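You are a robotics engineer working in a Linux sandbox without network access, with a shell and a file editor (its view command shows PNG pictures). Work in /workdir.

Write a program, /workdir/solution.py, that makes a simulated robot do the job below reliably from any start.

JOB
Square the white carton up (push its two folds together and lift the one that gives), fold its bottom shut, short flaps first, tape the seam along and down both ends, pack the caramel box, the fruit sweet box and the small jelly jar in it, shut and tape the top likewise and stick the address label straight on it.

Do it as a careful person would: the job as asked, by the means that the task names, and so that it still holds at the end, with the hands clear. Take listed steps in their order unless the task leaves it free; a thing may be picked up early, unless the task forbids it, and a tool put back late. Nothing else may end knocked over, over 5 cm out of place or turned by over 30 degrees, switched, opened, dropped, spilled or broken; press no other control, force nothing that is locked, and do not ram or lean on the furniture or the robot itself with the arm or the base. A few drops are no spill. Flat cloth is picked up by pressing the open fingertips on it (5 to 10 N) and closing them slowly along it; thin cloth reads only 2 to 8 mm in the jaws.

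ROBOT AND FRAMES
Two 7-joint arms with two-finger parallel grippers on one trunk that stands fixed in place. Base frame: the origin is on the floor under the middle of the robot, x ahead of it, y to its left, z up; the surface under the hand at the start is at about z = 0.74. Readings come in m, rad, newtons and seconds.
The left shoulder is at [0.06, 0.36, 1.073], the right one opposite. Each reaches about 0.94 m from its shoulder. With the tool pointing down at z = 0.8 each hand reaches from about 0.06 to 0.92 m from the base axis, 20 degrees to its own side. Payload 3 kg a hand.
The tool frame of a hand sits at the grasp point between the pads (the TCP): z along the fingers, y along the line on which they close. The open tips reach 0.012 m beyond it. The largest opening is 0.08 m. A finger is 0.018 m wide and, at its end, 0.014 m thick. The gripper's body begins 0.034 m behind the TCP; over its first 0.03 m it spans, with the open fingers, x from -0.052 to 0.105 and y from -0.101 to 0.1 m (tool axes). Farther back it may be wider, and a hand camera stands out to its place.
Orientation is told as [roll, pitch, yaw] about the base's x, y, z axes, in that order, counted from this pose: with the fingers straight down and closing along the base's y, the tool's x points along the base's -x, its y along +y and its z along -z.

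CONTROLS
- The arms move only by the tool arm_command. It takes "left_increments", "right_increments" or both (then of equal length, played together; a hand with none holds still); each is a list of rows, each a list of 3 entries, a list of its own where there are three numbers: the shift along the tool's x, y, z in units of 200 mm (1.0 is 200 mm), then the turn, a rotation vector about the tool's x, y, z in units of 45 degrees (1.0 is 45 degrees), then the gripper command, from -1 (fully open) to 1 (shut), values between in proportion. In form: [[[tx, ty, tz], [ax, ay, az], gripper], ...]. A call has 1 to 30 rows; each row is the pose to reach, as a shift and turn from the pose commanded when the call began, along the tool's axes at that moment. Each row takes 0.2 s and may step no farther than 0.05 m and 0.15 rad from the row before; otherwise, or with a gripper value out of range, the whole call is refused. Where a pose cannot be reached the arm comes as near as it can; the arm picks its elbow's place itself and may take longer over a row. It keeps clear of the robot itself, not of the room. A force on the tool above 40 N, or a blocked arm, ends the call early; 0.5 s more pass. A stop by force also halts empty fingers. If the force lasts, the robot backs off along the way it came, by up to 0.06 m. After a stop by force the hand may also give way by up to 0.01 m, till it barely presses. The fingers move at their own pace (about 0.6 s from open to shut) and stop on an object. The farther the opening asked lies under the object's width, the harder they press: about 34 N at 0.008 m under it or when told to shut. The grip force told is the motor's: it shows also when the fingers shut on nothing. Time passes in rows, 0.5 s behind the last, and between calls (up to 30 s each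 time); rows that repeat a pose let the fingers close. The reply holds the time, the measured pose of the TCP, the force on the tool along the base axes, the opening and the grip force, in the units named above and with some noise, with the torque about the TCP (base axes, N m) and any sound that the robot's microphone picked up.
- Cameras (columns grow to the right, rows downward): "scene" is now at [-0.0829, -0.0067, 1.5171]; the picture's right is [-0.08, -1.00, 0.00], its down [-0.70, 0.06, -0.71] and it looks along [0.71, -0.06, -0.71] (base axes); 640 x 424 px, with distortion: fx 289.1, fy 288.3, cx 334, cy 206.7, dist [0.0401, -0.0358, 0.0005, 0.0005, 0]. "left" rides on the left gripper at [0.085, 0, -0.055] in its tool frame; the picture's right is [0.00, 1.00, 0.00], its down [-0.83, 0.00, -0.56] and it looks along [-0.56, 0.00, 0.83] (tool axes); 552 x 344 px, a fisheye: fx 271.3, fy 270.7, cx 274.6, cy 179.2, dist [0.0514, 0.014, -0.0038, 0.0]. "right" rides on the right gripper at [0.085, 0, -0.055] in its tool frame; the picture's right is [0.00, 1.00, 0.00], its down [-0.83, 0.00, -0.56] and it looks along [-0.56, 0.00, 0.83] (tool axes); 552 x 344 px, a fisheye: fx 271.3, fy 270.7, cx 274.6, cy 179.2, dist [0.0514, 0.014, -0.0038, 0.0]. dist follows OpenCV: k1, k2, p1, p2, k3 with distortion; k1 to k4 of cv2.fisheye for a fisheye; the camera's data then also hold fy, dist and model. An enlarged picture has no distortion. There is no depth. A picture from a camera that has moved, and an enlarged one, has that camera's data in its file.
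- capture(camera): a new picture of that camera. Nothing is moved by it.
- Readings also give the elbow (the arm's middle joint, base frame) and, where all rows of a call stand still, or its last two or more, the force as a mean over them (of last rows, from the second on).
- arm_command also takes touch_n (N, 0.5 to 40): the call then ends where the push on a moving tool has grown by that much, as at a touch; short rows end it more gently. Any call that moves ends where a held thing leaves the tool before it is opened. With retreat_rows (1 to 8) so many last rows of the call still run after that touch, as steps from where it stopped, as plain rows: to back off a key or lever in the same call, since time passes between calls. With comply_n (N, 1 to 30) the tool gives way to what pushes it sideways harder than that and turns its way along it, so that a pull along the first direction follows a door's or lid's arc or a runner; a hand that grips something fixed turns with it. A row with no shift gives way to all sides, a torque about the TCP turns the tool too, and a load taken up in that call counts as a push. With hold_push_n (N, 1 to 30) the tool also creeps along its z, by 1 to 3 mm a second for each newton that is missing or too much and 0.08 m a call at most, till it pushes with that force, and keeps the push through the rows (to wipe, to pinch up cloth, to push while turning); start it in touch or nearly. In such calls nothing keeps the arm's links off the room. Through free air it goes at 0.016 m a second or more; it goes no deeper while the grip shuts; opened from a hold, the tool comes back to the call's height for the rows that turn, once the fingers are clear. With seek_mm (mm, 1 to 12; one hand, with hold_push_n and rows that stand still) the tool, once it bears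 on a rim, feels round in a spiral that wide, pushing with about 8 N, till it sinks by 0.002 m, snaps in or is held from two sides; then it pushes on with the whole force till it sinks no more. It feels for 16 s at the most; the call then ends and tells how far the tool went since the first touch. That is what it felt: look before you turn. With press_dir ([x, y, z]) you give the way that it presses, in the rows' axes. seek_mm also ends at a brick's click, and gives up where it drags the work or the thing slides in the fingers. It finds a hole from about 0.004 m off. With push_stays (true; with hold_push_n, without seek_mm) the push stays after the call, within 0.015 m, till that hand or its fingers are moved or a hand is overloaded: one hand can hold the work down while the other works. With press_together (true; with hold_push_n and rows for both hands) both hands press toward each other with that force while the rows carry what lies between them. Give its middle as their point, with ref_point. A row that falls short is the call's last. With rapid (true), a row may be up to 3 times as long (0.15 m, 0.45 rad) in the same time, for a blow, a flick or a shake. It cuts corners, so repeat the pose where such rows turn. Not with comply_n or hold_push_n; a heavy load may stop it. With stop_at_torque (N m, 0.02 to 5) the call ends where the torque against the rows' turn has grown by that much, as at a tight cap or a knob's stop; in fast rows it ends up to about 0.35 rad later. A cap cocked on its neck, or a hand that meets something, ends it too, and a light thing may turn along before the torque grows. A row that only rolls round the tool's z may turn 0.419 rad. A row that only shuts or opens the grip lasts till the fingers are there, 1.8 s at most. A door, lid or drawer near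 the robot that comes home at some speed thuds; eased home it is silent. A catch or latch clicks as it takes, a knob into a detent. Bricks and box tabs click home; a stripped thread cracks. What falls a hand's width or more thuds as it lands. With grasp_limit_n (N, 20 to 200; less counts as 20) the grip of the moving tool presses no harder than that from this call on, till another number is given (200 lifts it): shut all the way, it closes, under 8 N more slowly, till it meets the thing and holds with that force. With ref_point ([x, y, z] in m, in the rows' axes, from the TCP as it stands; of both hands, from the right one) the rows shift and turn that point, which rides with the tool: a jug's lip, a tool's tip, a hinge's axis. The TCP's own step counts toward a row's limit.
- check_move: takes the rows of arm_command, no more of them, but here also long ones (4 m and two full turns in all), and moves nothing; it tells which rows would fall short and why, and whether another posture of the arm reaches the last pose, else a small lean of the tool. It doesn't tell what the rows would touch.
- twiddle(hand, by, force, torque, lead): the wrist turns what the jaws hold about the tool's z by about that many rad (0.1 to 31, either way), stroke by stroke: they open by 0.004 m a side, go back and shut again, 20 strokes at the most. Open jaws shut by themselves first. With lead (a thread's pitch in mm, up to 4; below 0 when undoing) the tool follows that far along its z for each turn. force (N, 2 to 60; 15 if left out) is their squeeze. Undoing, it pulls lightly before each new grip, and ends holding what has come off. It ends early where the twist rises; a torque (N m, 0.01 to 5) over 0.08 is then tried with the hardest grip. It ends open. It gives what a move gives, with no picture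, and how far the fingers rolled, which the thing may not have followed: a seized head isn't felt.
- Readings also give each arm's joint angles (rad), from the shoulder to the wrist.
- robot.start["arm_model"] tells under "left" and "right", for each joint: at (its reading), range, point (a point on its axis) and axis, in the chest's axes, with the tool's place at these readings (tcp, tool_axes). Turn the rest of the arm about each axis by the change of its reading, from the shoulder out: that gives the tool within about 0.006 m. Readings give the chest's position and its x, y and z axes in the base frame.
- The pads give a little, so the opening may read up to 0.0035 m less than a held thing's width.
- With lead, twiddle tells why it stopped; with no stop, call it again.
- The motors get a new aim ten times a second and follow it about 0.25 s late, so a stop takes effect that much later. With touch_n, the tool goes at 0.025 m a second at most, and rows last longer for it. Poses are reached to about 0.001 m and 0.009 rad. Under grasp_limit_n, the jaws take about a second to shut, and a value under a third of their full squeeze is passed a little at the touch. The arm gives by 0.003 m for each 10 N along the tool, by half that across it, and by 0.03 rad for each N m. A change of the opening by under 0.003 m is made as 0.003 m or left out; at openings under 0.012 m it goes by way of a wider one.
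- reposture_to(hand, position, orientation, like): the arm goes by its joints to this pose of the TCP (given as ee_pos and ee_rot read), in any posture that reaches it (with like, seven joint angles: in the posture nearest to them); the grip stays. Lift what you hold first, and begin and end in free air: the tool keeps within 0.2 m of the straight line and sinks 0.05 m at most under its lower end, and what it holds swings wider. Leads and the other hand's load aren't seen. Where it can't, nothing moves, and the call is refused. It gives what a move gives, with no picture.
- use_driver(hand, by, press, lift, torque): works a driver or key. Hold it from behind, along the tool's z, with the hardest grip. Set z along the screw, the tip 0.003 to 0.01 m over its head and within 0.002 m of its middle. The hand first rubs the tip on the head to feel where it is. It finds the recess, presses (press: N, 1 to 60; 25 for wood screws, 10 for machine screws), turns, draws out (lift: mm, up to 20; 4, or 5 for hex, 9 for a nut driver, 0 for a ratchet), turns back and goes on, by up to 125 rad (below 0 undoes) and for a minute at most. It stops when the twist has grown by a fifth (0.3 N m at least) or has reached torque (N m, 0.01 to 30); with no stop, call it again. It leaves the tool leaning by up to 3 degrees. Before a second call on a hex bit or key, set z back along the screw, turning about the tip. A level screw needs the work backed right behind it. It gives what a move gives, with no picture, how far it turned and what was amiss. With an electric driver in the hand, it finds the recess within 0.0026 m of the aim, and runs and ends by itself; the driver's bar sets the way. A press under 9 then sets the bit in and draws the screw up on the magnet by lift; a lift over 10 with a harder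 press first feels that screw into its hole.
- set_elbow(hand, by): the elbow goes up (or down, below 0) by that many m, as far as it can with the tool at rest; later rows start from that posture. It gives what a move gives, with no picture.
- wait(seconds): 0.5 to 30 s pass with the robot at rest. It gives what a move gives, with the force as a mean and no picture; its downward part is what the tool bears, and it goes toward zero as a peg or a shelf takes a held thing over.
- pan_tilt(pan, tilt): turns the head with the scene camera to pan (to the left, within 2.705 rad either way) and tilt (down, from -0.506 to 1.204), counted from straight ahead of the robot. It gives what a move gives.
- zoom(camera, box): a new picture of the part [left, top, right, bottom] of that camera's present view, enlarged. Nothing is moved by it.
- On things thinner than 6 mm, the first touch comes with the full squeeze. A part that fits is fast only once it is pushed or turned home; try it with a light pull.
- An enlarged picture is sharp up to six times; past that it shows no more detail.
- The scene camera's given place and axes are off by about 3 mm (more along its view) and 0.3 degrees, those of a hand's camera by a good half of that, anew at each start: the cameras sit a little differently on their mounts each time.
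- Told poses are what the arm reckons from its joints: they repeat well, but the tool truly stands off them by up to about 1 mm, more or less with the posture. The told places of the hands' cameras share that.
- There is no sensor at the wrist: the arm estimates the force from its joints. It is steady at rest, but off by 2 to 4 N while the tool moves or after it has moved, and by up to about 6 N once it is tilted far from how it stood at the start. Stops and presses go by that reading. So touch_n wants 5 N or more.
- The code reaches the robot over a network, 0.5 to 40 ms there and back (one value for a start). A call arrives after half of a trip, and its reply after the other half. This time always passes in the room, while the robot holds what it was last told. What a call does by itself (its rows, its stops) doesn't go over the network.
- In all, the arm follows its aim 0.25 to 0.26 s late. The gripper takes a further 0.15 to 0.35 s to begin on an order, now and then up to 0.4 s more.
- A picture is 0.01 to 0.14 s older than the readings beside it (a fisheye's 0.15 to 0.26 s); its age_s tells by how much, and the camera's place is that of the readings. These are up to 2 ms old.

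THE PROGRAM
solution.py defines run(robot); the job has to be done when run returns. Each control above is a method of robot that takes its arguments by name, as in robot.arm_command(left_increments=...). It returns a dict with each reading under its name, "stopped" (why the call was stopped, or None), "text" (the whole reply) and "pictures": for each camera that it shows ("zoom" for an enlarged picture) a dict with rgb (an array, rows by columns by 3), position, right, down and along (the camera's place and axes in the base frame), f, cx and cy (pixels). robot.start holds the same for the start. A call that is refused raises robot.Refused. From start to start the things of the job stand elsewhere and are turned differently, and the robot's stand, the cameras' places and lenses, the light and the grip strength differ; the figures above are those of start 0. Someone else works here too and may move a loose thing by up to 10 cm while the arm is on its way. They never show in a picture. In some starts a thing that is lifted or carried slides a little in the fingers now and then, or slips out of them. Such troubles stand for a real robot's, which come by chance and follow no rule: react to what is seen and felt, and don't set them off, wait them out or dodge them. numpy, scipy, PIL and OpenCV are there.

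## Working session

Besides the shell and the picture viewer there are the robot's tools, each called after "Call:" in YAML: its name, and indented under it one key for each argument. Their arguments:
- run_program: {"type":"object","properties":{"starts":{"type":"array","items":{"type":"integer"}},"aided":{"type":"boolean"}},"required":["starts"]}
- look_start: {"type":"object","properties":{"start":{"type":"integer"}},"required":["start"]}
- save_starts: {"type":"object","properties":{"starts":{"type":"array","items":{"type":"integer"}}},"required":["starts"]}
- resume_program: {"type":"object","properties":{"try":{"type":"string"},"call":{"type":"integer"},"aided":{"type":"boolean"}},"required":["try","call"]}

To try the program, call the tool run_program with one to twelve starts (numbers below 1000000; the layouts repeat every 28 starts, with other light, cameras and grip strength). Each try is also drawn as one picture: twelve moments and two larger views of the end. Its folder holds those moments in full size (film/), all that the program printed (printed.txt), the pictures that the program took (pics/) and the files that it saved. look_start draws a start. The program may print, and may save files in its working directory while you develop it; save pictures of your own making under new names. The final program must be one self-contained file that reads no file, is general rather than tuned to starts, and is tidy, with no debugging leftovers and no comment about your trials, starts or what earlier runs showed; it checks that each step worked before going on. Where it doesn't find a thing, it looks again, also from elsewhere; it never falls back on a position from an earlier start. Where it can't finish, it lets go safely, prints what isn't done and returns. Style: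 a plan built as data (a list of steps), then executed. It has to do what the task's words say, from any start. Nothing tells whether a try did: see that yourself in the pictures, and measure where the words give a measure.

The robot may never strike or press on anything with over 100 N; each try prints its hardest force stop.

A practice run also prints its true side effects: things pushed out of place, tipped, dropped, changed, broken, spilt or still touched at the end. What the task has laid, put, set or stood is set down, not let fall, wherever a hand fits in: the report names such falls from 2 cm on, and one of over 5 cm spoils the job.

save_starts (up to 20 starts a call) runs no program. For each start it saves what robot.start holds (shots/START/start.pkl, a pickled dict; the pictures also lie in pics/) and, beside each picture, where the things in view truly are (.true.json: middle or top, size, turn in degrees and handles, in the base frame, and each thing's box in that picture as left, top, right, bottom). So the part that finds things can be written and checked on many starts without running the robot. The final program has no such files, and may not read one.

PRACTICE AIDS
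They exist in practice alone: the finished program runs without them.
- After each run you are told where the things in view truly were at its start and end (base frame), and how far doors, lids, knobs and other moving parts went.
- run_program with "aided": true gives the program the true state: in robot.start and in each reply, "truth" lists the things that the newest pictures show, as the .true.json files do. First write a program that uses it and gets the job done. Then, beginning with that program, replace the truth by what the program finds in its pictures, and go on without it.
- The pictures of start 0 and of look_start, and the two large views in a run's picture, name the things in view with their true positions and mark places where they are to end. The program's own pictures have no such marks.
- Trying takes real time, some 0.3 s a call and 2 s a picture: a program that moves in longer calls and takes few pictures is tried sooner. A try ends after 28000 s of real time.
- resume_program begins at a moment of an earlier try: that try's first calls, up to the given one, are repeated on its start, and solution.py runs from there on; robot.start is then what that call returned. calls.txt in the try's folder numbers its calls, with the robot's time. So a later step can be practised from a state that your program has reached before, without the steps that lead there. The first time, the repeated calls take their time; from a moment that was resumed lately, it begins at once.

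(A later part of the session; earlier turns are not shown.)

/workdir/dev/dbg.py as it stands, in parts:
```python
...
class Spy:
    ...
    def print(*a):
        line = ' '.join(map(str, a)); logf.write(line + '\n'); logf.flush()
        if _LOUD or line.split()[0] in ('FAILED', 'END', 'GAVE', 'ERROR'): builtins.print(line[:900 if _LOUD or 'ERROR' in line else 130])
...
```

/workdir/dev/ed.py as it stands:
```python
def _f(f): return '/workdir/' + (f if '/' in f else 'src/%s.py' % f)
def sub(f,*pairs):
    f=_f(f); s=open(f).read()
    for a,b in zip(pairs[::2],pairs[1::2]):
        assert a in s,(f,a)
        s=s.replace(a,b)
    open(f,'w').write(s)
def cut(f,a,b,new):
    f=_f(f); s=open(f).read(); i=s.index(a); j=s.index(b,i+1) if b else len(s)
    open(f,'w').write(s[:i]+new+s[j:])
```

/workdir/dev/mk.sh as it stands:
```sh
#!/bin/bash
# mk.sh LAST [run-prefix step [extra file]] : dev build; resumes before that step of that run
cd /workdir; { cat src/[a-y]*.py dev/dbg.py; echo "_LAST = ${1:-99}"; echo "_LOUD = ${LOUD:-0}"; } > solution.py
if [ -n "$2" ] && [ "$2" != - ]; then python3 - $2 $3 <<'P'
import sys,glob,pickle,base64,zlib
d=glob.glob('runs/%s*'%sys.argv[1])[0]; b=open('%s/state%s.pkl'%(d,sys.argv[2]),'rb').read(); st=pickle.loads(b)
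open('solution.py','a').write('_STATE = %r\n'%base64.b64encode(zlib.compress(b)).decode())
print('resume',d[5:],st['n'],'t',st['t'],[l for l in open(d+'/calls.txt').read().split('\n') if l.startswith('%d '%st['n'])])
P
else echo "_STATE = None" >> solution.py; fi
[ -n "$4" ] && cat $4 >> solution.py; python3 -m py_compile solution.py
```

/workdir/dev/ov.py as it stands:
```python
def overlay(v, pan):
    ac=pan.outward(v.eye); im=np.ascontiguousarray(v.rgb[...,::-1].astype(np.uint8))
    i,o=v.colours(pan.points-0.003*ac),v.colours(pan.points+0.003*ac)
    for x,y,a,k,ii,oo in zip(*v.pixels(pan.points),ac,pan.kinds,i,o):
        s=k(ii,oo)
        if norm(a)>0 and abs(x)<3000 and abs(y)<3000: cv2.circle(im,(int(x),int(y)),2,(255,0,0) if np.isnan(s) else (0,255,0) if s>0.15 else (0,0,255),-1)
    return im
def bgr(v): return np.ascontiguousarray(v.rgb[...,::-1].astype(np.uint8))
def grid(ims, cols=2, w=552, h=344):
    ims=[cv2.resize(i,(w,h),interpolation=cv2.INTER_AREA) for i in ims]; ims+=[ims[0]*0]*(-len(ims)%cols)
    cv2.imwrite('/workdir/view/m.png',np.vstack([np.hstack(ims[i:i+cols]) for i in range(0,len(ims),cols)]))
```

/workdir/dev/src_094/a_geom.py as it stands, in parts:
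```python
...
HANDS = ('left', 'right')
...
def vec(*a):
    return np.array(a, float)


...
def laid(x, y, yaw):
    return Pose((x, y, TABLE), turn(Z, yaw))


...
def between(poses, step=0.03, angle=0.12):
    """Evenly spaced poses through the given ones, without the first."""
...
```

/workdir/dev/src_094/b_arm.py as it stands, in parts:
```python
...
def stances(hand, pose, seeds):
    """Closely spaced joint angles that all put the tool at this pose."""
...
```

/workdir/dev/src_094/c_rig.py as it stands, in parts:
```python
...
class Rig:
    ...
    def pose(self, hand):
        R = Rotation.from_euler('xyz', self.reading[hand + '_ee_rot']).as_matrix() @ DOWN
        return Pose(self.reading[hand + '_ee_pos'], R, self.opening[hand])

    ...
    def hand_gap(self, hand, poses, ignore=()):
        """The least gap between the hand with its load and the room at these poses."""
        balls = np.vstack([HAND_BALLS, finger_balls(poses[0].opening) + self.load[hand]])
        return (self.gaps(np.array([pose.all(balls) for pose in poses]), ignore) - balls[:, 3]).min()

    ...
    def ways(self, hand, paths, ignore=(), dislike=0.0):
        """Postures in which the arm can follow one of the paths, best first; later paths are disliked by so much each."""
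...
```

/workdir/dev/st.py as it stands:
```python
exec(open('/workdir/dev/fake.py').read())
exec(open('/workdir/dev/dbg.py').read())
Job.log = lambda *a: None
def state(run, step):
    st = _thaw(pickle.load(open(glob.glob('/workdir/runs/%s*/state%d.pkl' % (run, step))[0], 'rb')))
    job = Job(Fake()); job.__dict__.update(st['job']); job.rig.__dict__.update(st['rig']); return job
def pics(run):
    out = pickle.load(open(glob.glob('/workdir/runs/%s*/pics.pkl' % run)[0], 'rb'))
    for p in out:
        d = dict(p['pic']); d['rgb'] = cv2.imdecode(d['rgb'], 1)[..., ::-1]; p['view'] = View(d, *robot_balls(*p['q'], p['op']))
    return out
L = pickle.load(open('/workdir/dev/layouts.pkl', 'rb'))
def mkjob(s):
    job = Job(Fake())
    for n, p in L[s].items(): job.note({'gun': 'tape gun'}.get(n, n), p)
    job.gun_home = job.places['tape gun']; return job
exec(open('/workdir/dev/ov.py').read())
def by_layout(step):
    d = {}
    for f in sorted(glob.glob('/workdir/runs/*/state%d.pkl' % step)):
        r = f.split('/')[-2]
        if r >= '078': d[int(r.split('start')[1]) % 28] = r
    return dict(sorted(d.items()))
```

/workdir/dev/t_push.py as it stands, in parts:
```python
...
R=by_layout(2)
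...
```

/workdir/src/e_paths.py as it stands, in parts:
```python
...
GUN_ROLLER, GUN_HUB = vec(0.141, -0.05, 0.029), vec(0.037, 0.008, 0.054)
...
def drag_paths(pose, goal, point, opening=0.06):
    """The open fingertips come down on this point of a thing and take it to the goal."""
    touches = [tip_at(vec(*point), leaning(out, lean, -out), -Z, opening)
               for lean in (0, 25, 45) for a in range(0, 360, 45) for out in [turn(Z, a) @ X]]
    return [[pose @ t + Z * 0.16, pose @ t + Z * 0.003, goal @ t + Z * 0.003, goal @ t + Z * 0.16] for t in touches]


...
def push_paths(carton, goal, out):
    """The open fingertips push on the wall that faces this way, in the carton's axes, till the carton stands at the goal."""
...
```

```bash
cd /workdir && export OMP_NUM_THREADS=1 && cat src/c_rig.py; grep -n -A14 "def drag_paths" src/e_paths.py; tail -22 runs/104_start124/log.txt | cut -c1-220; tail -12 runs/104_start124/calls.txt | cut -c1-200
```

```text
# ---------------------------------------------------------------- moving the robot

Way = namedtuple('Way', 'cost index track poses opening')
Pair = namedtuple('Pair', 'cost left right')


def other(hand):
    return HANDS[hand == 'left']


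def crowding(gaps):
    """How awkward it is for the arms to work with these gaps between them."""
    return np.interp(gaps.min(), (0.002, 0.014, 0.04), (3, 1, 0), left=np.inf)


def rest(hand):
    return Pose((0.3, -SIDE[hand] * 0.52, 1.15), DOWN)


class Rig:
    """The robot, with what is known of the room round it."""

    def __init__(self, robot):
        self.robot = robot
        self.reading = robot.wait(seconds=0.5)
        self.opening = {h: self.width(h) for h in HANDS}
        self.load = {h: [] for h in HANDS}
        self.views = {}
        self.room = {'table': [Box((1.0, 0, TABLE), np.eye(3), (0.62, 1.5, 0.1))],
                     'stand': [Box((-0.15, 0, 1.0), np.eye(3), (0.15, 0.13, 0.62)),
                               Box((0, 0, TABLE - 0.1), np.eye(3), (0.18, 0.6, 0.1))]}
        self.random = np.random.default_rng(0)
        self.seeds = np.clip(self.random.normal(Q_EASY, 1.0, (70, 7)), Q_LOW, Q_HIGH)

    def imagine(self, without=(), load=(), **things):
        """The robot in a room that lacks some things and has others, with this load in its right hand."""
        rig = copy(self)
        rig.room = {name: boxes for name, boxes in self.room.items() if name not in without} | things
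        rig.load = {'left': [], 'right': list(load)}
        return rig

    def joints(self, hand):
        return np.array(self.reading[hand + '_joint angles'])

    def pose(self, hand):
        R = Rotation.from_euler('xyz', self.reading[hand + '_ee_rot']).as_matrix() @ DOWN
        return Pose(self.reading[hand + '_ee_pos'], R, self.opening[hand])

    def width(self, hand):
        return self.reading[hand + '_grip_width']

    def play(self, paths, aimed=None, **options):
        """Runs the rows of one hand or both; tells whether they were stopped early.

        A hand that bears on something keeps its push, unless the pose at which it was last aimed is given.
        """
        count = max(map(len, paths.values()))
        for first in range(0, count, 30):
            rows, ends = {}, {}
            for hand, path in paths.items():
                now = aimed or self.pose(hand)
                part = [path[min(i, len(path) - 1)] for i in range(first, min(count, first + 30))]
                rows[hand + '_increments'] = [
                    [(now.R.T @ (to.p - now.p) / 0.2).tolist(),
                     (Rotation.from_matrix(now.R.T @ to.R).as_rotvec(degrees=True) / 45).tolist(),
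                     float(np.clip(1 - to.opening / 0.04, -1, 1))] for to in part]
                self.opening[hand], ends[hand] = part[-1].opening, part[-1].p
            aimed = aimed and part[-1]
            self.reading = self.robot.arm_command(**rows, **options)
            if self.reading['stopped']:
                return True
            if 'out of reach' in self.reading['text'] and (aimed or max(norm(self.pose(hand).p - ends[hand]) for hand in ends) > 0.012):
                raise Failed('an arm cannot follow its path')
        return False

    def move(self, hand, *poses, step=0.02, **options):
        return self.play({hand: between([self.pose(hand), *poses], step)}, **options)

    def move_both(self, goals, step=0.02, **options):
        return self.play({h: between([self.pose(h), goals[h]], step) for h in goals}, **options)

    def progress(self, hand, path):
        """To which pose of the path the hand has got."""
        return np.argmin([norm(pose.p - self.pose(hand).p) for pose in path])

    def retrace(self, paths, count):
        """Takes the hands back along their paths, by so many poses at most."""
        self.play({hand: between([self.pose(hand), *path[self.progress(hand, path[1:])::-1][:count - 1]]) for hand, path in paths.items()})

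    def jaws(self, hand, opening, **options):
        if opening != self.opening[hand]:
            self.play({hand: [self.pose(hand).jaws(opening)]}, **options)

    def fitted(self, hand, path, way):
        """The path, shifted along this way so that it begins level with the hand."""
        return [pose + way * ((self.pose(hand).p - path[0].p) @ way) for pose in path]

    def press(self, hand, path, way, force, **options):
        """Follows the path from where the hand is while pushing this way with this force."""
        for first in range(0, len(path) - 1, 29):
            self.play({hand: self.fitted(hand, path[first:first + 30], way)},
                      hold_push_n=force, press_dir=(way @ self.pose(hand).R).tolist(), **options)

    def balls(self, hand, Q, opening=None):
        fingers = finger_balls(self.opening[hand] if opening is None else opening)
        return body(hand, Q, fingers + self.load[hand])

    def gaps(self, points, ignore=()):
        """How far each point is from the nearest thing in the room."""
        return distance([box for name in self.room if name not in ignore for box in self.room[name]], points)

    def hand_gap(self, hand, poses, ignore=()):
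        """The least gap between the hand with its load and the room at these poses."""
        balls = np.vstack([HAND_BALLS, finger_balls(poses[0].opening) + self.load[hand]])
        return (self.gaps(np.array([pose.all(balls) for pose in poses]), ignore) - balls[:, 3]).min()

    def margins(self, hand, Q, ignore=(), opening=None):
        """For each row of joint angles, the gaps of each part of this arm to the room, and of the arm to its foot and to the other arm."""
        middles, radii = self.balls(hand, Q, opening)
        gaps = [self.gaps(middles[:, FOOT:], ignore) - radii[FOOT:],
                apart(middles[:, WRIST:], radii[WRIST:], middles[:, :FOOT + 1], radii[:FOOT + 1]) - 0.02]
        if 'arm' not in ignore:
            gaps.append(apart(middles, radii, *self.balls(other(hand), self.joints(other(hand))[None])) - 0.01)
        return np.column_stack(gaps)

    def clearance(self, hand, Q, ignore=(), opening=None):
        return self.margins(hand, Q, ignore, opening).min(1)

    def ways(self, hand, paths, ignore=(), dislike=0.0):
        """Postures in which the arm can follow one of the paths, best first; later paths are disliked by so much each."""
        found = []
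        for index, path in enumerate(paths):
            if dislike and found and found[0].cost < dislike * index + 0.1:
                break
            poses = path[:1] + between(path, 0.04, 0.15)
            if self.hand_gap(hand, poses, ignore) < 0:
                continue
            tight = np.interp(self.hand_gap(hand, poses, [*ignore, 'table']), (0, 0.01, 0.02), (3, 0.6, 0))
            Q = stances(hand, path[0], np.vstack([self.joints(hand), self.seeds]))
            if not len(Q):
                continue
            tracks, miss = follow(hand, poses, Q)
            for track in tracks[miss < 1e-3]:
                middles, radii = body(hand, track[:4] if 'pushed' in ignore else track)
                arm = self.gaps(middles[:, FOOT:FLANGE]) - radii[FOOT:FLANGE]
                links = arm[:, :WRIST - FOOT].min()
                if links > 0.012 and arm.min() > 0 and self.clearance(hand, track, ignore, path[0].opening).min() > 0:
                    moves = norm(np.diff(track, axis=0))
                    cost = (0.1 * norm(track - Q_EASY).mean() + 0.05 * (moves.sum() + norm(track[0] - self.joints(hand)))
                            + np.maximum(0, moves - 0.4).sum() + 3 * max(0, 0.3 - slack(track).min())
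                            + 10 * max(0, 0.07 - links, 0.03 - arm.min()) + tight + dislike * index
                            + 0.4 * (norm(Q[miss > 1e-3] - track[0]) < 0.3).any())
                    found.append(Way(cost, index, track, poses, path[0].opening))
            found.sort(key=lambda way: way.cost)
        return found

    def pairs(self, paths, ignore=()):
        """Ways for the left and the right arm that keep clear of each other, best first."""
        sides = []
        for hand in HANDS:
            ways = self.ways(hand, paths[hand], ['arm', *ignore])
            ways = [way for index in range(len(paths[hand])) for way in [w for w in ways if w.index == index][:16:2]]
            sides.append([(way, *self.balls(hand, way.track[np.linspace(0, len(way.track) - 1, 20).astype(int)], way.opening))
                          for way in ways])
        found = [Pair(left.cost + right.cost + crowding(apart(*a, *b)), left, right) for (left, *a), (right, *b) in product(*sides)
                 if left.index == right.index or 'alike' not in paths]
        return sorted((pair for pair in found if pair.cost < np.inf), key=lambda pair: pair.cost)

    def route(self, hand, goal):
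        """Joint angles by way of which the arm gets to the goal through free air."""
        start = self.joints(hand)
        ends = self.margins(hand, np.array([start, goal]))
        ends = np.minimum(ends, ends.min(1, keepdims=True).clip(0)) - 0.002

        def free(a, b):
            Q = np.linspace(a, b, int(np.abs(b - a).max() / 0.04) + 2)
            need = np.minimum(ends[0] + 0.04 * norm(Q - start)[:, None], ends[1] + 0.04 * norm(Q - goal)[:, None])
            return (self.margins(hand, Q) > np.minimum(0.03, need)).all()

        if free(start, goal):
            return [goal]
        trees = [[[start]], [[goal]]]
        for i in range(600):
            via = start + np.clip(self.random.uniform(-0.4, 1.4), 0, 1) * (goal - start)
            via = solve(hand, tool_pose(hand, via) + self.random.normal(0.12 * Z, 0.05), via[None])[0][0]
            via = np.clip(self.random.normal(via, min(0.8, i / 250)), Q_LOW + 0.05, Q_HIGH - 0.05)
            if self.clearance(hand, via[None])[0] < 0.03:
                continue
            joined = []
            for tree in trees:
                nearest = sorted(tree[1:], key=lambda branch: norm(branch[-1] - via))[:2]
                branch = next((b for b in tree[:1] + nearest if free(b[-1], via)), None)
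                if branch:
                    tree.append(branch + [via])
                    joined.append(branch)
            if len(joined) == 2:
                return joined[0][1:] + [via] + joined[1][::-1]
        return None

    def swing(self, hand, goal, stride=0.7):
        start = self.joints(hand)
        for q in np.linspace(start, goal, int(np.abs(goal - start)[:6].max() / stride) + 2)[1:]:
            to = tool_pose(hand, q)
            try:
                self.reading = self.robot.reposture_to(
                    hand=hand, position=to.p.tolist(), like=q.tolist(),
                    orientation=Rotation.from_matrix(to.R @ DOWN).as_euler('xyz').tolist())
            except self.robot.Refused:
                if stride < 0.3:
                    raise
                self.swing(hand, q, 0.2)
            if self.reading['stopped']:
                raise Failed('the %s arm was stopped on its way' % hand)

    def travel(self, hand, way):
        """Takes the arm to the beginning of a way; tells whether it got there, in a posture from which it can go on."""
        route = self.route(hand, way.track[0])
        try:
            for q in route or []:
                self.swing(hand, q)
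        except self.robot.Refused:
            return False
        return bool(route) and follow(hand, way.poses, self.joints(hand)[None])[1][0] < 0.002

    def approach(self, hand, paths, ignore=(), dislike=0.0):
        """Takes the hand to the beginning of the path that suits the arm best, and tells which one that is."""
        for way in self.ways(hand, paths, ignore, dislike)[:12:2]:
            if self.travel(hand, way):
                self.jaws(hand, way.opening)
                return way.index
        raise Unreachable('the %s arm finds no way there' % hand)

    def approach_either(self, paths, ignore=(), dislike=0.0):
        """As approach, with the empty hand that suits best; gives that hand and its path."""
        rated = [(way.cost, hand) for hand in HANDS if not self.load[hand] for way in self.ways(hand, paths, ['arm', *ignore], dislike)[:1]]
        if not rated:
            raise Unreachable('neither arm finds a way there')
        hand = min(rated)[1]
        self.park(other(hand))
        return hand, self.approach(hand, paths, ignore, dislike)

    def approach_both(self, paths, ignore=()):
        """Takes each hand to the beginning of one of its paths, and gives these paths."""
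        for pair in self.pairs(paths, ignore)[:20:5]:
            ways = pair._asdict()
            order = sorted(HANDS, key=lambda h: -self.clearance(h, ways[h].track[:1], ignore)[0])
            if self.clearance(order[0], ways[order[0]].track[:1], ignore)[0] < 0:
                self.park(order[1])
            if all(self.travel(hand, ways[hand]) for hand in order):
                chosen = {hand: paths[hand][ways[hand].index] for hand in HANDS}
                self.move_both({hand: chosen[hand][0] for hand in HANDS})
                return chosen
        raise Unreachable('the arms find no way there together')

    def park(self, *hands):
        for hand in hands:
            goal = rest(hand).jaws(self.opening[hand])
            if norm(self.pose(hand).p - goal.p) > 0.02:
                self.approach(hand, [[goal], [goal + Z * 0.1 + Y * SIDE[hand] * 0.1]], dislike=2)

    def view(self, camera, around=None):
        """A new picture; an enlarged one if points are given that it should show."""
        (a, a_size), (b, b_size) = (self.balls(hand, self.joints(hand)[None]) for hand in HANDS)
        parts = np.vstack([a[0], b[0]]), np.hstack([a_size, b_size])
        if around is None:
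            self.views[camera] = View(self.robot.capture(camera=camera)['pictures'][camera], *parts)
            return self.views[camera]
        height, width, _ = self.views[camera].rgb.shape
        x, y = self.views[camera].pixels(np.array(around))
        box = np.clip([x.min(), y.min(), x.max(), y.max()], 0, [width, height] * 2).astype(int)
        return View(self.robot.zoom(camera=camera, box=box.tolist())['pictures']['zoom'], *parts)


26:def drag_paths(pose, goal, point, opening=0.06):
27-    """The open fingertips come down on this point of a thing and take it to the goal."""
28-    touches = [tip_at(vec(*point), leaning(out, lean, -out), -Z, opening)
29-               for lean in (0, 25, 45) for a in range(0, 360, 45) for out in [turn(Z, a) @ X]]
30-    return [[pose @ t + Z * 0.16, pose @ t + Z * 0.003, goal @ t + Z * 0.003, goal @ t + Z * 0.16] for t in touches]
31-
32-
33-def backstop(flat, angle):
34-    """The left hand at the left fold of the lying carton, leaning away once that is well open."""
35-    u = flat.R[:, 0]
36-    return tip_at(flat.at(FOLDS[0] - 0.026, 0, 0), leaning(-u, 8 if angle < 45 else 25, -u), -Z)
37-
38-
39-def lifted_fold(flat, angle):
40-    """The right hand at the right fold, with the short wall raised so far."""
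#559 sight [0.643 0.068] [-54.1 1.3 1.4 -0.5 3.3 5.1] 0.75 ERR 0,-4/-0.5 lt=94 rt=95 th=89.4 c=[0.643 0.072 0.795] yaw=-53.6 tilt=0.0
  !MOVED #563 address label [0.673 0.09  0.85 ] [0.737, 0.136, 0.85] -145.0 0
  !MOVED #563 white carton [0.712 0.124 0.795] [0.776, 0.171, 0.795] -54.0 90
#563 pushed right [0.0652 0.0474 0. ] F [ 2. -1. -1.] [-1. -2. 1.] lt=94 rt=95 th=89.4 c=[0.707 0.119 0.795] yaw=-54.0 tilt=0.0
#569 sight [0.705 0.118] [-53.8 0.9 1.2 -0.2 1.3 12.3] 0.83 ERR -1,-1/0.2 lt=94 rt=95 th=89.4 c=[0.707 0.119 0.795] yaw=-54.0 tilt=0.0
== 30 fetch the tape gun #569 t=1224 real 1975
  find tape gun [ 0.793 -0.384 12.313] 0.87 0.93 ERR 3,3/0.3
#580 grasp 0.022 F [ 2. -2. -0.] [-3. 1. 2.]
== 31 slide the tape gun back #588 t=1271 real 2031
FAILED 31 #588 the right arm finds no way there ['slide_gun', 'slide', 'reach_for']
  joints [[-0.286, -0.908, -0.216, 2.611, -0.175, 1.429, -0.398], [0.061, 1.026, 0.405, 1.216, -0.663, 0.578, -2.646]]
== 31 slide the tape gun back #591 t=1276 real 2035
FAILED 31 #591 the right arm finds no way there ['slide_gun', 'slide', 'reach_for']
  joints [[-0.286, -0.908, -0.216, 2.611, -0.175, 1.429, -0.398], [-0.271, -0.911, -0.229, 2.609, -0.182, 1.431, -0.38]]
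== 31 slide the tape gun back #591 t=1276 real 2035
FAILED 31 #591 the right arm finds no way there ['slide_gun', 'slide', 'reach_for']
  joints [[-0.286, -0.908, -0.216, 2.611, -0.175, 1.429, -0.398], [-0.271, -0.911, -0.229, 2.609, -0.182, 1.431, -0.38]]
== 31 slide the tape gun back #591 t=1276 real 2035
FAILED 31 #591 the right arm finds no way there ['slide_gun', 'slide', 'reach_for']
  joints [[-0.286, -0.908, -0.216, 2.611, -0.175, 1.429, -0.398], [-0.271, -0.911, -0.229, 2.609, -0.182, 1.431, -0.38]]
GAVE UP
END #591 real 2036
580 1245.9 s arm_command
581 1248.9 s arm_command
582 1255.6 s reposture_to
583 1257.3 s reposture_to
584 1259.7 s reposture_to
585 1264.8 s arm_command
586 1267.9 s arm_command
587 1269.0 s arm_command
588 1270.8 s arm_command
589 1272.7 s reposture_to
590 1274.5 s reposture_to
591 1276.3 s reposture_to
```

```bash
cd /workdir && export OMP_NUM_THREADS=1 && cat > /tmp/t2.py <<'E'
exec(open('/workdir/dev/st.py').read())
for s in (29,30,31):
    job=state('104_start124',s); print(s,'gun',job.places['tape gun'].round(3),'home',job.layout.home.round(3),'berth',job.layout.berth.round(3),'carton',job.carton.place.round(3),'bench',job.bench.round(3))
rig=job.rig
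paths=drag_paths(laid(*job.places['tape gun']),laid(*job.layout.home),GUN_HUB)
for i,p in enumerate(paths):
    poses=p[:1]+between(p,0.04,0.15)
    print(i,{n:round(rig.hand_gap('right',poses,[m for m in rig.room if m!=n]),3) for n in ('carton','label','table')},[round(w.cost,1) for w in rig.ways('right',[p],['tape gun'])][:3])
print(GUN_HUB, rig.room.keys(), job.places['label'], job.places['table'])
E
python3 /tmp/t2.py; ls runs/104_start124 runs/104_start124/film
```

```text
29 gun [ 0.791 -0.386 11.864] home [ 0.771 -0.066 11.864] berth [ 0.751 -0.006 11.864] carton [  0.643   0.068 -54.016] bench [  0.638   0.07  -53.   ]
30 gun [ 0.791 -0.386 11.864] home [ 0.771 -0.066 11.864] berth [ 0.761  0.004 11.864] carton [  0.705   0.118 -53.81 ] bench [  0.601   0.264 -54.016]
31 gun [ 0.901 -0.056 11.864] home [ 0.771 -0.066 11.864] berth [ 0.761  0.004 11.864] carton [  0.705   0.118 -53.81 ] bench [  0.601   0.264 -54.016]
0 {'carton': np.float64(-0.006), 'label': np.float64(0.062), 'table': np.float64(0.056)} []
1 {'carton': np.float64(-0.006), 'label': np.float64(0.032), 'table': np.float64(0.056)} []
2 {'carton': np.float64(0.016), 'label': np.float64(0.061), 'table': np.float64(0.056)} []
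3 {'carton': np.float64(0.02), 'label': np.float64(0.031), 'table': np.float64(0.056)} []
4 {'carton': np.float64(-0.006), 'label': np.float64(0.062), 'table': np.float64(0.056)} []
5 {'carton': np.float64(-0.006), 'label': np.float64(0.065), 'table': np.float64(0.056)} []
6 {'carton': np.float64(-0.005), 'label': np.float64(0.061), 'table': np.float64(0.056)} []
7 {'carton': np.float64(-0.005), 'label': np.float64(0.031), 'table': np.float64(0.056)} []
8 {'carton': np.float64(-0.009), 'label': np.float64(0.068), 'table': np.float64(0.059)} []
9 {'carton': np.float64(-0.012), 'label': np.float64(0.075), 'table': np.float64(0.059)} []
10 {'carton': np.float64(-0.002), 'label': np.float64(0.068), 'table': np.float64(0.059)} []
11 {'carton': np.float64(0.002), 'label': np.float64(0.032), 'table': np.float64(0.059)} []
12 {'carton': np.float64(-0.012), 'label': np.float64(0.045), 'table': np.float64(0.059)} []
13 {'carton': np.float64(-0.01), 'label': np.float64(0.04), 'table': np.float64(0.059)} []
14 {'carton': np.float64(0.034), 'label': np.float64(0.045), 'table': np.float64(0.059)} []
15 {'carton': np.float64(0.034), 'label': np.float64(0.032), 'table': np.float64(0.059)} []
16 {'carton': np.float64(-0.008), 'label': np.float64(0.072), 'table': np.float64(0.059)} []
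17 {'carton': np.float64(-0.013), 'label': np.float64(0.1), 'table': np.float64(0.042)} []
18 {'carton': np.float64(-0.013), 'label': np.float64(0.072), 'table': np.float64(0.059)} []
19 {'carton': np.float64(-0.015), 'label': np.float64(0.033), 'table': np.float64(0.059)} []
20 {'carton': np.float64(-0.014), 'label': np.float64(0.023), 'table': np.float64(0.059)} []
21 {'carton': np.float64(-0.01), 'label': np.float64(0.014), 'table': np.float64(0.059)} []
22 {'carton': np.float64(0.046), 'label': np.float64(0.023), 'table': np.float64(0.059)} []
23 {'carton': np.float64(0.048), 'label': np.float64(0.034), 'table': np.float64(0.042)} []
[0.037 0.008 0.054] dict_keys(['table', 'stand', 'leaflet', 'label', 'carton', 'tape gun']) [ 0.6773 -0.2148 11.9132] [ 0.8543  0.2447 12.1529]
runs/104_start124:
calls.txt
film
film.png
log.txt
pics
pics.pkl
printed.txt
solution.py
state1.pkl
state10.pkl
state11.pkl
state12.pkl
state13.pkl
state14.pkl
state15.pkl
state16.pkl
state17.pkl
state18.pkl
state19.pkl
state2.pkl
state20.pkl
state21.pkl
state22.pkl
state23.pkl
state24.pkl
state25.pkl
state26.pkl
state27.pkl
state28.pkl
state29.pkl
state3.pkl
state30.pkl
state31.pkl
state4.pkl
state5.pkl
state6.pkl
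state7.pkl
state8.pkl
state9.pkl
trace.pkl

runs/104_start124/film:
00_0s.png
01_67s.png
02_104s.png
03_172s.png
04_245s.png
05_389s.png
06_498s.png
07_687s.png
08_811s.png
09_925s.png
10_1039s.png
11_1276s.png
```

```bash
cd /workdir && export OMP_NUM_THREADS=1 && grep -n -A16 "def push_paths" src/e_paths.py; cat dev/t_push.py; cat > /tmp/t2.py <<'E'
exec(open('/workdir/dev/st.py').read())
job=state('104_start124',30); bench=job.bench
for s in (29,30):
  job=state('104_start124',s); job.bench=bench; rig=job.rig; self=job
  u, w, _ = laid(*self.bench).R.T
  ahead = [(along * ((laid(*self.bench).p - self.carton.pose.p) @ along), along, axis) for along, axis in ((u, X), (w, Y))]
  for shift, along, axis in sorted(ahead, key=lambda option: -option[0][0]):
    goal = vec(*(self.carton.pose.p + shift)[:2], self.bench[2])
    paths = push_paths(self.carton, goal, -np.sign(shift @ along) * axis)
    print(s,shift.round(3),len(paths))
    if axis is X:
      for i,p in enumerate(paths):
        poses=p[:1]+between(p,0.04,0.15)
        print(i,{n:float(round(rig.hand_gap('right',poses,[m for m in rig.room if m!=n]),3)) for n in ('label','table','tape gun')},[[float(round(w.cost,1)) for w in rig.ways(h,[p],['carton','pushed','arm'])][:3] for h in HANDS], [len(stances(h,p[0],rig.seeds)) for h in HANDS])
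E
python3 /tmp/t2.py
```

```text
74:def push_paths(carton, goal, out):
75-    """The open fingertips push on the wall that faces this way, in the carton's axes, till the carton stands at the goal."""
76-    point = out * vec(LONG + CARD, WIDE + CARD, 0) + Z * max(0.075, carton.height - 0.09)
77-    styles = [(45, 1, 0), (70, -1, 0), (40, 1, 35), (40, 1, -35)]
78-    if carton.long == 90 and carton.height < point[2] + 0.04:
79-        styles[:2] = (0, 1, 0), (0, -1, 0)
80-    touches = [tip_at(point, turn(out, roll) @ leaning(out, lean, camera * out), -out, 0.08) for lean, camera, roll in styles]
81-    start, end, off = laid(*carton.place), laid(*goal), out * 0.04 + Z * 0.02
82-    return [[start @ (touch + off), start @ touch, end @ touch, end @ (touch + off)] for touch in touches]
83-
84-
85-def on_flap(hinge, out, angle, reach, R, corners):
86-    """The open hand with these corners of its fingertips on the outside of a flap that is folded so far."""
87-    along, normal = Z * cos(angle) - out * sin(angle), out * cos(angle) + Z * sin(angle)
88-    corners = np.array(corners) @ R.T
89-    return Pose(hinge + along * (reach - corners.mean(0) @ along) + normal * (CARD / 2 - (corners @ normal).min()), R, 0.08)
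90-
exec(open('/workdir/dev/st.py').read())
R=by_layout(2)
for s in map(int,sys.argv[1:]):
    job=state(R[s],2); l=_thaw(pickle.load(open('/tmp/lay%d.pkl'%s,'rb'))); t=time.time(); out=[]
    for tag,args in (('b',(BOTTOM_UP,0,0)),('u',(UPRIGHT,0,0)),('p',(UPRIGHT,90,90))):
        for nm,o in (('R',X),('L',-X),('far',Y),('near',-Y)):
            for D in (0.02,0.08):
                c=Carton(l.bench+laid(*l.bench).R@o*D,*args)
                rig=job.rig.imagine([*GOODS,'flat carton'],**{'tape gun':gun_blocks(l.parking)},carton=c.blocks())
                paths=push_paths(c,l.bench,o)
                if not any(rig.ways(h,paths,['arm','carton','pushed'],1) for h in HANDS): out.append('%s:%s%d'%(tag,nm,100*D))
    print(s,l.bench.round(2),*out,'%.0fs'%(time.time()-t),flush=True)
29 [0.065 0.047 0.   ] 4
29 [-0.107  0.148 -0.   ] 4
0 {'label': 0.044, 'table': 0.074, 'tape gun': 0.185} [[], [0.3, 0.3, 0.3]] [0, 50]
1 {'label': 0.044, 'table': 0.074, 'tape gun': 0.221} [[], [0.3, 0.3, 0.3]] [0, 51]
2 {'label': -0.019, 'table': 0.039, 'tape gun': 0.137} [[], []] [0, 43]
3 {'label': 0.012, 'table': 0.039, 'tape gun': 0.137} [[], []] [0, 0]
30 [0.001 0.001 0.   ] 4
30 [-0.105  0.145 -0.   ] 4
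0 {'label': 0.084, 'table': 0.074, 'tape gun': 0.22} [[], []] [0, 0]
1 {'label': 0.084, 'table': 0.074, 'tape gun': 0.251} [[], []] [0, 0]
2 {'label': -0.0, 'table': 0.039, 'tape gun': 0.169} [[], []] [0, 28]
3 {'label': 0.091, 'table': 0.039, 'tape gun': 0.177} [[], []] [0, 0]
```

```bash
cd /workdir && export OMP_NUM_THREADS=1 && python3 - <<'E'
exec(open('/workdir/dev/ed.py').read())
sub('e_paths',"styles[:2] = (0, 1, 0), (0, -1, 0)","styles[:0] = product([0], (1, -1), (0, 30, -30))")
E
python3 /tmp/t2.py
```

```text
29 [0.065 0.047 0.   ] 10
29 [-0.107  0.148 -0.   ] 10
0 {'label': 0.044, 'table': 0.074, 'tape gun': 0.185} [[], [0.3, 0.3, 0.3]] [0, 50]
1 {'label': 0.017, 'table': 0.049, 'tape gun': 0.169} [[0.7, 0.7, 0.7], [0.5, 0.5, 0.5]] [40, 47]
2 {'label': 0.061, 'table': 0.049, 'tape gun': 0.193} [[], []] [0, 0]
3 {'label': 0.044, 'table': 0.074, 'tape gun': 0.221} [[], [0.3, 0.3, 0.3]] [0, 51]
4 {'label': 0.017, 'table': 0.049, 'tape gun': 0.201} [[0.5, 0.5, 0.5], [0.5, 0.5, 0.5]] [47, 45]
5 {'label': 0.061, 'table': 0.049, 'tape gun': 0.236} [[], []] [0, 0]
6 {'label': 0.015, 'table': 0.036, 'tape gun': 0.138} [[], [0.7, 0.7, 0.7]] [0, 27]
7 {'label': -0.007, 'table': 0.037, 'tape gun': 0.129} [[], []] [0, 0]
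8 {'label': -0.019, 'table': 0.039, 'tape gun': 0.137} [[], []] [0, 43]
9 {'label': 0.012, 'table': 0.039, 'tape gun': 0.137} [[], []] [0, 0]
30 [0.001 0.001 0.   ] 10
30 [-0.105  0.145 -0.   ] 10
0 {'label': 0.084, 'table': 0.074, 'tape gun': 0.22} [[], []] [0, 0]
1 {'label': 0.043, 'table': 0.049, 'tape gun': 0.2} [[0.6, 0.7, 0.7], [0.3, 0.3, 0.3]] [30, 51]
2 {'label': 0.101, 'table': 0.049, 'tape gun': 0.235} [[], []] [0, 0]
3 {'label': 0.084, 'table': 0.074, 'tape gun': 0.251} [[], []] [0, 0]
4 {'label': 0.043, 'table': 0.049, 'tape gun': 0.223} [[0.4, 0.4, 0.4], [0.4, 0.4, 0.4]] [45, 49]
5 {'label': 0.101, 'table': 0.049, 'tape gun': 0.273} [[], []] [0, 0]
6 {'label': 0.044, 'table': 0.036, 'tape gun': 0.179} [[], []] [0, 0]
7 {'label': 0.016, 'table': 0.037, 'tape gun': 0.163} [[], []] [0, 0]
8 {'label': -0.0, 'table': 0.039, 'tape gun': 0.169} [[], []] [0, 28]
9 {'label': 0.091, 'table': 0.039, 'tape gun': 0.177} [[], []] [0, 0]
```

```bash
cd /workdir && export OMP_NUM_THREADS=1 && python3 - <<'E'
exec(open('/workdir/dev/ed.py').read())
sub('e_paths',"styles[:0] = product([0], (1, -1), (0, 30, -30))","styles[:2] = (0, 1, 0), (0, -1, 0), *product((22, 30), [1], (20, -20, 35, -35))")
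E
python3 /tmp/t2.py; grep -n -A6 "^HAND_BALLS" src/b_arm.py
```

```text
29 [0.065 0.047 0.   ] 12
29 [-0.107  0.148 -0.   ] 12
0 {'label': 0.044, 'table': 0.074, 'tape gun': 0.185} [[], [0.3, 0.3, 0.3]] [0, 50]
1 {'label': 0.044, 'table': 0.074, 'tape gun': 0.221} [[], [0.3, 0.3, 0.3]] [0, 51]
2 {'label': 0.016, 'table': 0.054, 'tape gun': 0.147} [[], [0.6, 0.6, 0.6]] [0, 41]
3 {'label': 0.031, 'table': 0.054, 'tape gun': 0.155} [[], []] [0, 0]
4 {'label': -0.004, 'table': 0.042, 'tape gun': 0.144} [[], []] [0, 48]
5 {'label': 0.036, 'table': 0.042, 'tape gun': 0.156} [[], []] [0, 0]
6 {'label': 0.009, 'table': 0.052, 'tape gun': 0.142} [[], [1.3, 1.3, 1.3]] [0, 41]
7 {'label': 0.021, 'table': 0.052, 'tape gun': 0.145} [[], []] [0, 0]
8 {'label': -0.009, 'table': 0.041, 'tape gun': 0.14} [[], []] [0, 58]
9 {'label': 0.024, 'table': 0.041, 'tape gun': 0.146} [[], []] [0, 0]
10 {'label': -0.019, 'table': 0.039, 'tape gun': 0.137} [[], []] [0, 43]
11 {'label': 0.012, 'table': 0.039, 'tape gun': 0.137} [[], []] [0, 0]
30 [0.001 0.001 0.   ] 12
30 [-0.105  0.145 -0.   ] 12
0 {'label': 0.084, 'table': 0.074, 'tape gun': 0.22} [[], []] [0, 0]
1 {'label': 0.084, 'table': 0.074, 'tape gun': 0.251} [[], []] [0, 0]
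2 {'label': 0.035, 'table': 0.054, 'tape gun': 0.184} [[], [0.4, 0.4, 0.4]] [0, 29]
3 {'label': 0.09, 'table': 0.054, 'tape gun': 0.195} [[], []] [0, 0]
4 {'label': 0.019, 'table': 0.042, 'tape gun': 0.18} [[], [0.4, 0.4, 0.4]] [0, 34]
5 {'label': 0.1, 'table': 0.042, 'tape gun': 0.198} [[], []] [0, 0]
6 {'label': 0.028, 'table': 0.052, 'tape gun': 0.181} [[], [0.4, 0.4, 0.4]] [0, 28]
7 {'label': 0.089, 'table': 0.052, 'tape gun': 0.186} [[], []] [0, 0]
8 {'label': 0.01, 'table': 0.041, 'tape gun': 0.179} [[], [1.0, 1.0, 1.0]] [0, 32]
9 {'label': 0.098, 'table': 0.041, 'tape gun': 0.187} [[], []] [0, 0]
10 {'label': -0.0, 'table': 0.039, 'tape gun': 0.169} [[], []] [0, 28]
11 {'label': 0.091, 'table': 0.039, 'tape gun': 0.177} [[], []] [0, 0]
20:HAND_BALLS = np.array(
21-    [(x, y, z, 0.016) for y in np.linspace(-0.086, 0.086, 7)
22-     for x, z in ((-0.008, -0.05), (0.008, -0.05), (-0.016, -0.085), (0.016, -0.085))]
23-    + [(0.085, 0, -0.057, 0.021), (0.055, 0, -0.08, 0.012), (-0.04, 0, -0.055, 0.015), (-0.04, 0, -0.075, 0.015)])
24-FOOT = 4        # the first balls stand on the trunk
25-WRIST = 14      # the first ball of the wrist
26-FLANGE = 17     # the first ball that stays with the tool in any posture
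```

```bash
cd /workdir && export OMP_NUM_THREADS=1 && python3 - <<'E'
exec(open('/workdir/dev/ed.py').read())
sub('e_paths',"*product((22, 30), [1], (20, -20, 35, -35))","*product([22], [1], (20, -20, 35, -35))")
E
for r in 118 120 122; do grep -B3 -A6 "carton has moved" runs/104_start$r/log.txt | cut -c1-190 | grep -v joints; echo; done; cat runs/09[38]_*/log.txt runs/104_*/log.txt | grep " confirm" | awk '{for(i=1;i<=NF;i++) if($i=="ERR") print $(i-1)}' | sort -n | head -30 | tr '\n' ' '; cat dev/dry.sh
```

```text
== 14 turn the carton upright #252 t=603 real 965
#256 sight [0.583 0.047] [-58.8 -1.1 0.1 1.3 7.5 2.8] 0.79 ERR -2,-1/-0.5 lb=94 rb=97 th=89.0 c=[0.585 0.047 0.879] yaw=-58.3 tilt=0.0
#267 confirm [0.601 0.054] [-58.2 -1.4 -0.2 -1.6 -2.8 -3.2] 0.59 ERR 16,7/0.0 lb=94 rb=97 th=89.0 c=[0.585 0.048 0.879] yaw=-58.3 tilt=0.0
FAILED 14 #267 the carton has moved ['close_in', 'confirm']
== 14 turn the carton upright #276 t=636 real 1001
#282 sight [0.583 0.047] [-58.7 -1.8 1.1 1.3 6.1 -0.7] 0.71 ERR -2,-0/-0.4 lb=94 rb=97 th=89.0 c=[0.585 0.047 0.879] yaw=-58.3 tilt=0.0
#282 sight [0.583 0.047] [-58.7 -1.9 1.4 1.3 5.4 -1.2] 0.69 ERR -2,-0/-0.4 lb=94 rb=97 th=89.0 c=[0.585 0.047 0.879] yaw=-58.3 tilt=0.0
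#294 confirm [0.599 0.053] [-58.3 -1.6 -0.4 -0.8 -0.9 0.3] 0.52 ERR 14,6/-0.0 lb=94 rb=97 th=89.0 c=[0.585 0.048 0.879] yaw=-58.3 tilt=0.0
#297 flip 1 F [-14. -2. -3.] [15. 2. -1.] lb=94 rb=97 th=89.0 c=[0.584 0.046 0.879] yaw=-57.3 tilt=0.0

#162 sight [0.605 0.101] [-57.9 -0.5 -0.1 1.2 3. 0.5] 0.73 ERR -4,-1/-0.9 lb=98 rb=93 th=89.2 c=[0.609 0.102 0.879] yaw=-57.0 tilt=0.0
#162 sight [0.605 0.101] [-57.8 -0.5 -0. 1.2 3.1 -0. ] 0.73 ERR -4,-1/-0.9 lb=98 rb=93 th=89.2 c=[0.609 0.102 0.879] yaw=-57.0 tilt=0.0
#174 confirm [0.607 0.103] [-57.3 -0.7 0. 0. -5. 0.4] 0.38 ERR -2,1/-0.4 lb=98 rb=93 th=89.2 c=[0.609 0.103 0.879] yaw=-57.0 tilt=0.0
FAILED 9 #174 the carton has moved ['close_in', 'confirm']
== 8 fold the short bottom flaps #182 t=401 real 711
#187 sight [0.605 0.101] [-58. -0.1 1.6 1.7 2.9 -0.7] 0.67 ERR -4,-2/-1.0 lb=98 rb=93 th=89.2 c=[0.609 0.102 0.879] yaw=-57.0 tilt=0.0
#187 sight [0.605 0.101] [-57.9 -0.1 1.6 1.8 3.2 -0.9] 0.65 ERR -4,-2/-0.9 lb=98 rb=93 th=89.2 c=[0.609 0.102 0.879] yaw=-57.0 tilt=0.0
#193 confirm [0.614 0.104] [-55.5 -5.1 0. 0.1 -0.1 -3.5] 0.54 ERR 6,2/1.4 lb=98 rb=93 th=89.2 c=[0.609 0.103 0.879] yaw=-57.0 tilt=0.0
#196 folded 155 F [ 5. -0. -0.] [-5. 1. -1.] lb=157 rb=152 th=88.6 c=[0.609 0.102 0.879] yaw=-56.7 tilt=0.0

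== 19 fold the short top flaps #350 t=774 real 1243
#356 sight [0.61 0.091] [-60.3 3. 2.4 3.7 2.8 2. ] 0.82 ERR -1,-2/-1.2 th=88.2 c=[0.611 0.094 0.795] yaw=-59.1 tilt=0.0
#364 confirm [0.618 0.105] [-58.6 1.3 -0.8 1.3 0.3 0.9] 0.51 ERR 6,11/0.5 th=88.2 c=[0.612 0.094 0.795] yaw=-59.1 tilt=0.0
FAILED 19 #364 the carton has moved ['close_in', 'confirm']
== 19 fold the short top flaps #371 t=806 real 1277
#376 sight [0.61 0.092] [-59.8 2.2 3.5 3.2 1.8 2.4] 0.88 ERR -1,-1/-0.7 th=88.2 c=[0.611 0.094 0.795] yaw=-59.1 tilt=0.0
#382 pushed left [ 0.0026 -0.004 0. ] F [-5. 0. -1.] [-2. 1. 1.] th=88.2 c=[0.613 0.09 0.795] yaw=-59.2 tilt=0.0
#390 sight [0.613 0.089] [-59.5 1.9 2.9 3.4 0.6 3.4] 0.91 ERR -0,-1/-0.3 th=88.2 c=[0.613 0.09 0.795] yaw=-59.2 tilt=0.0
#399 confirm [0.62 0.101] [-58.8 0.7 0. 1. 0.3 1.7] 0.57 ERR 7,11/0.4 th=88.2 c=[0.613 0.09 0.795] yaw=-59.3 tilt=0.0

0.38 0.41 0.45 0.46 0.47 0.47 0.47 0.47 0.47 0.50 0.50 0.51 0.51 0.51 0.51 0.51 0.51 0.51 0.51 0.52 0.52 0.52 0.53 0.53 0.53 0.53 0.54 0.54 0.54 0.54 #!/bin/bash
cd /workdir; export OMP_NUM_THREADS=1; echo "$@" | tr ' ' '\n' | xargs -P2 -n1 python3 dev/dry.py 2>&1 | grep -v '^    ' | tail -40 | sort -un | cut -c1-260
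```

```bash
cd /workdir && export OMP_NUM_THREADS=1 && dev/mk.sh 99 && timeout 560 dev/dry.sh 12 7
```

```text
7 (choose wh 30s) J C F [110 22] 2.0 [110 22] 1.6 #448 141rad 70deg 58s
12 (choose wh 45s) J C [117 12] 2.0 [110 12] 1.6 #510 163rad 69deg 87s
```

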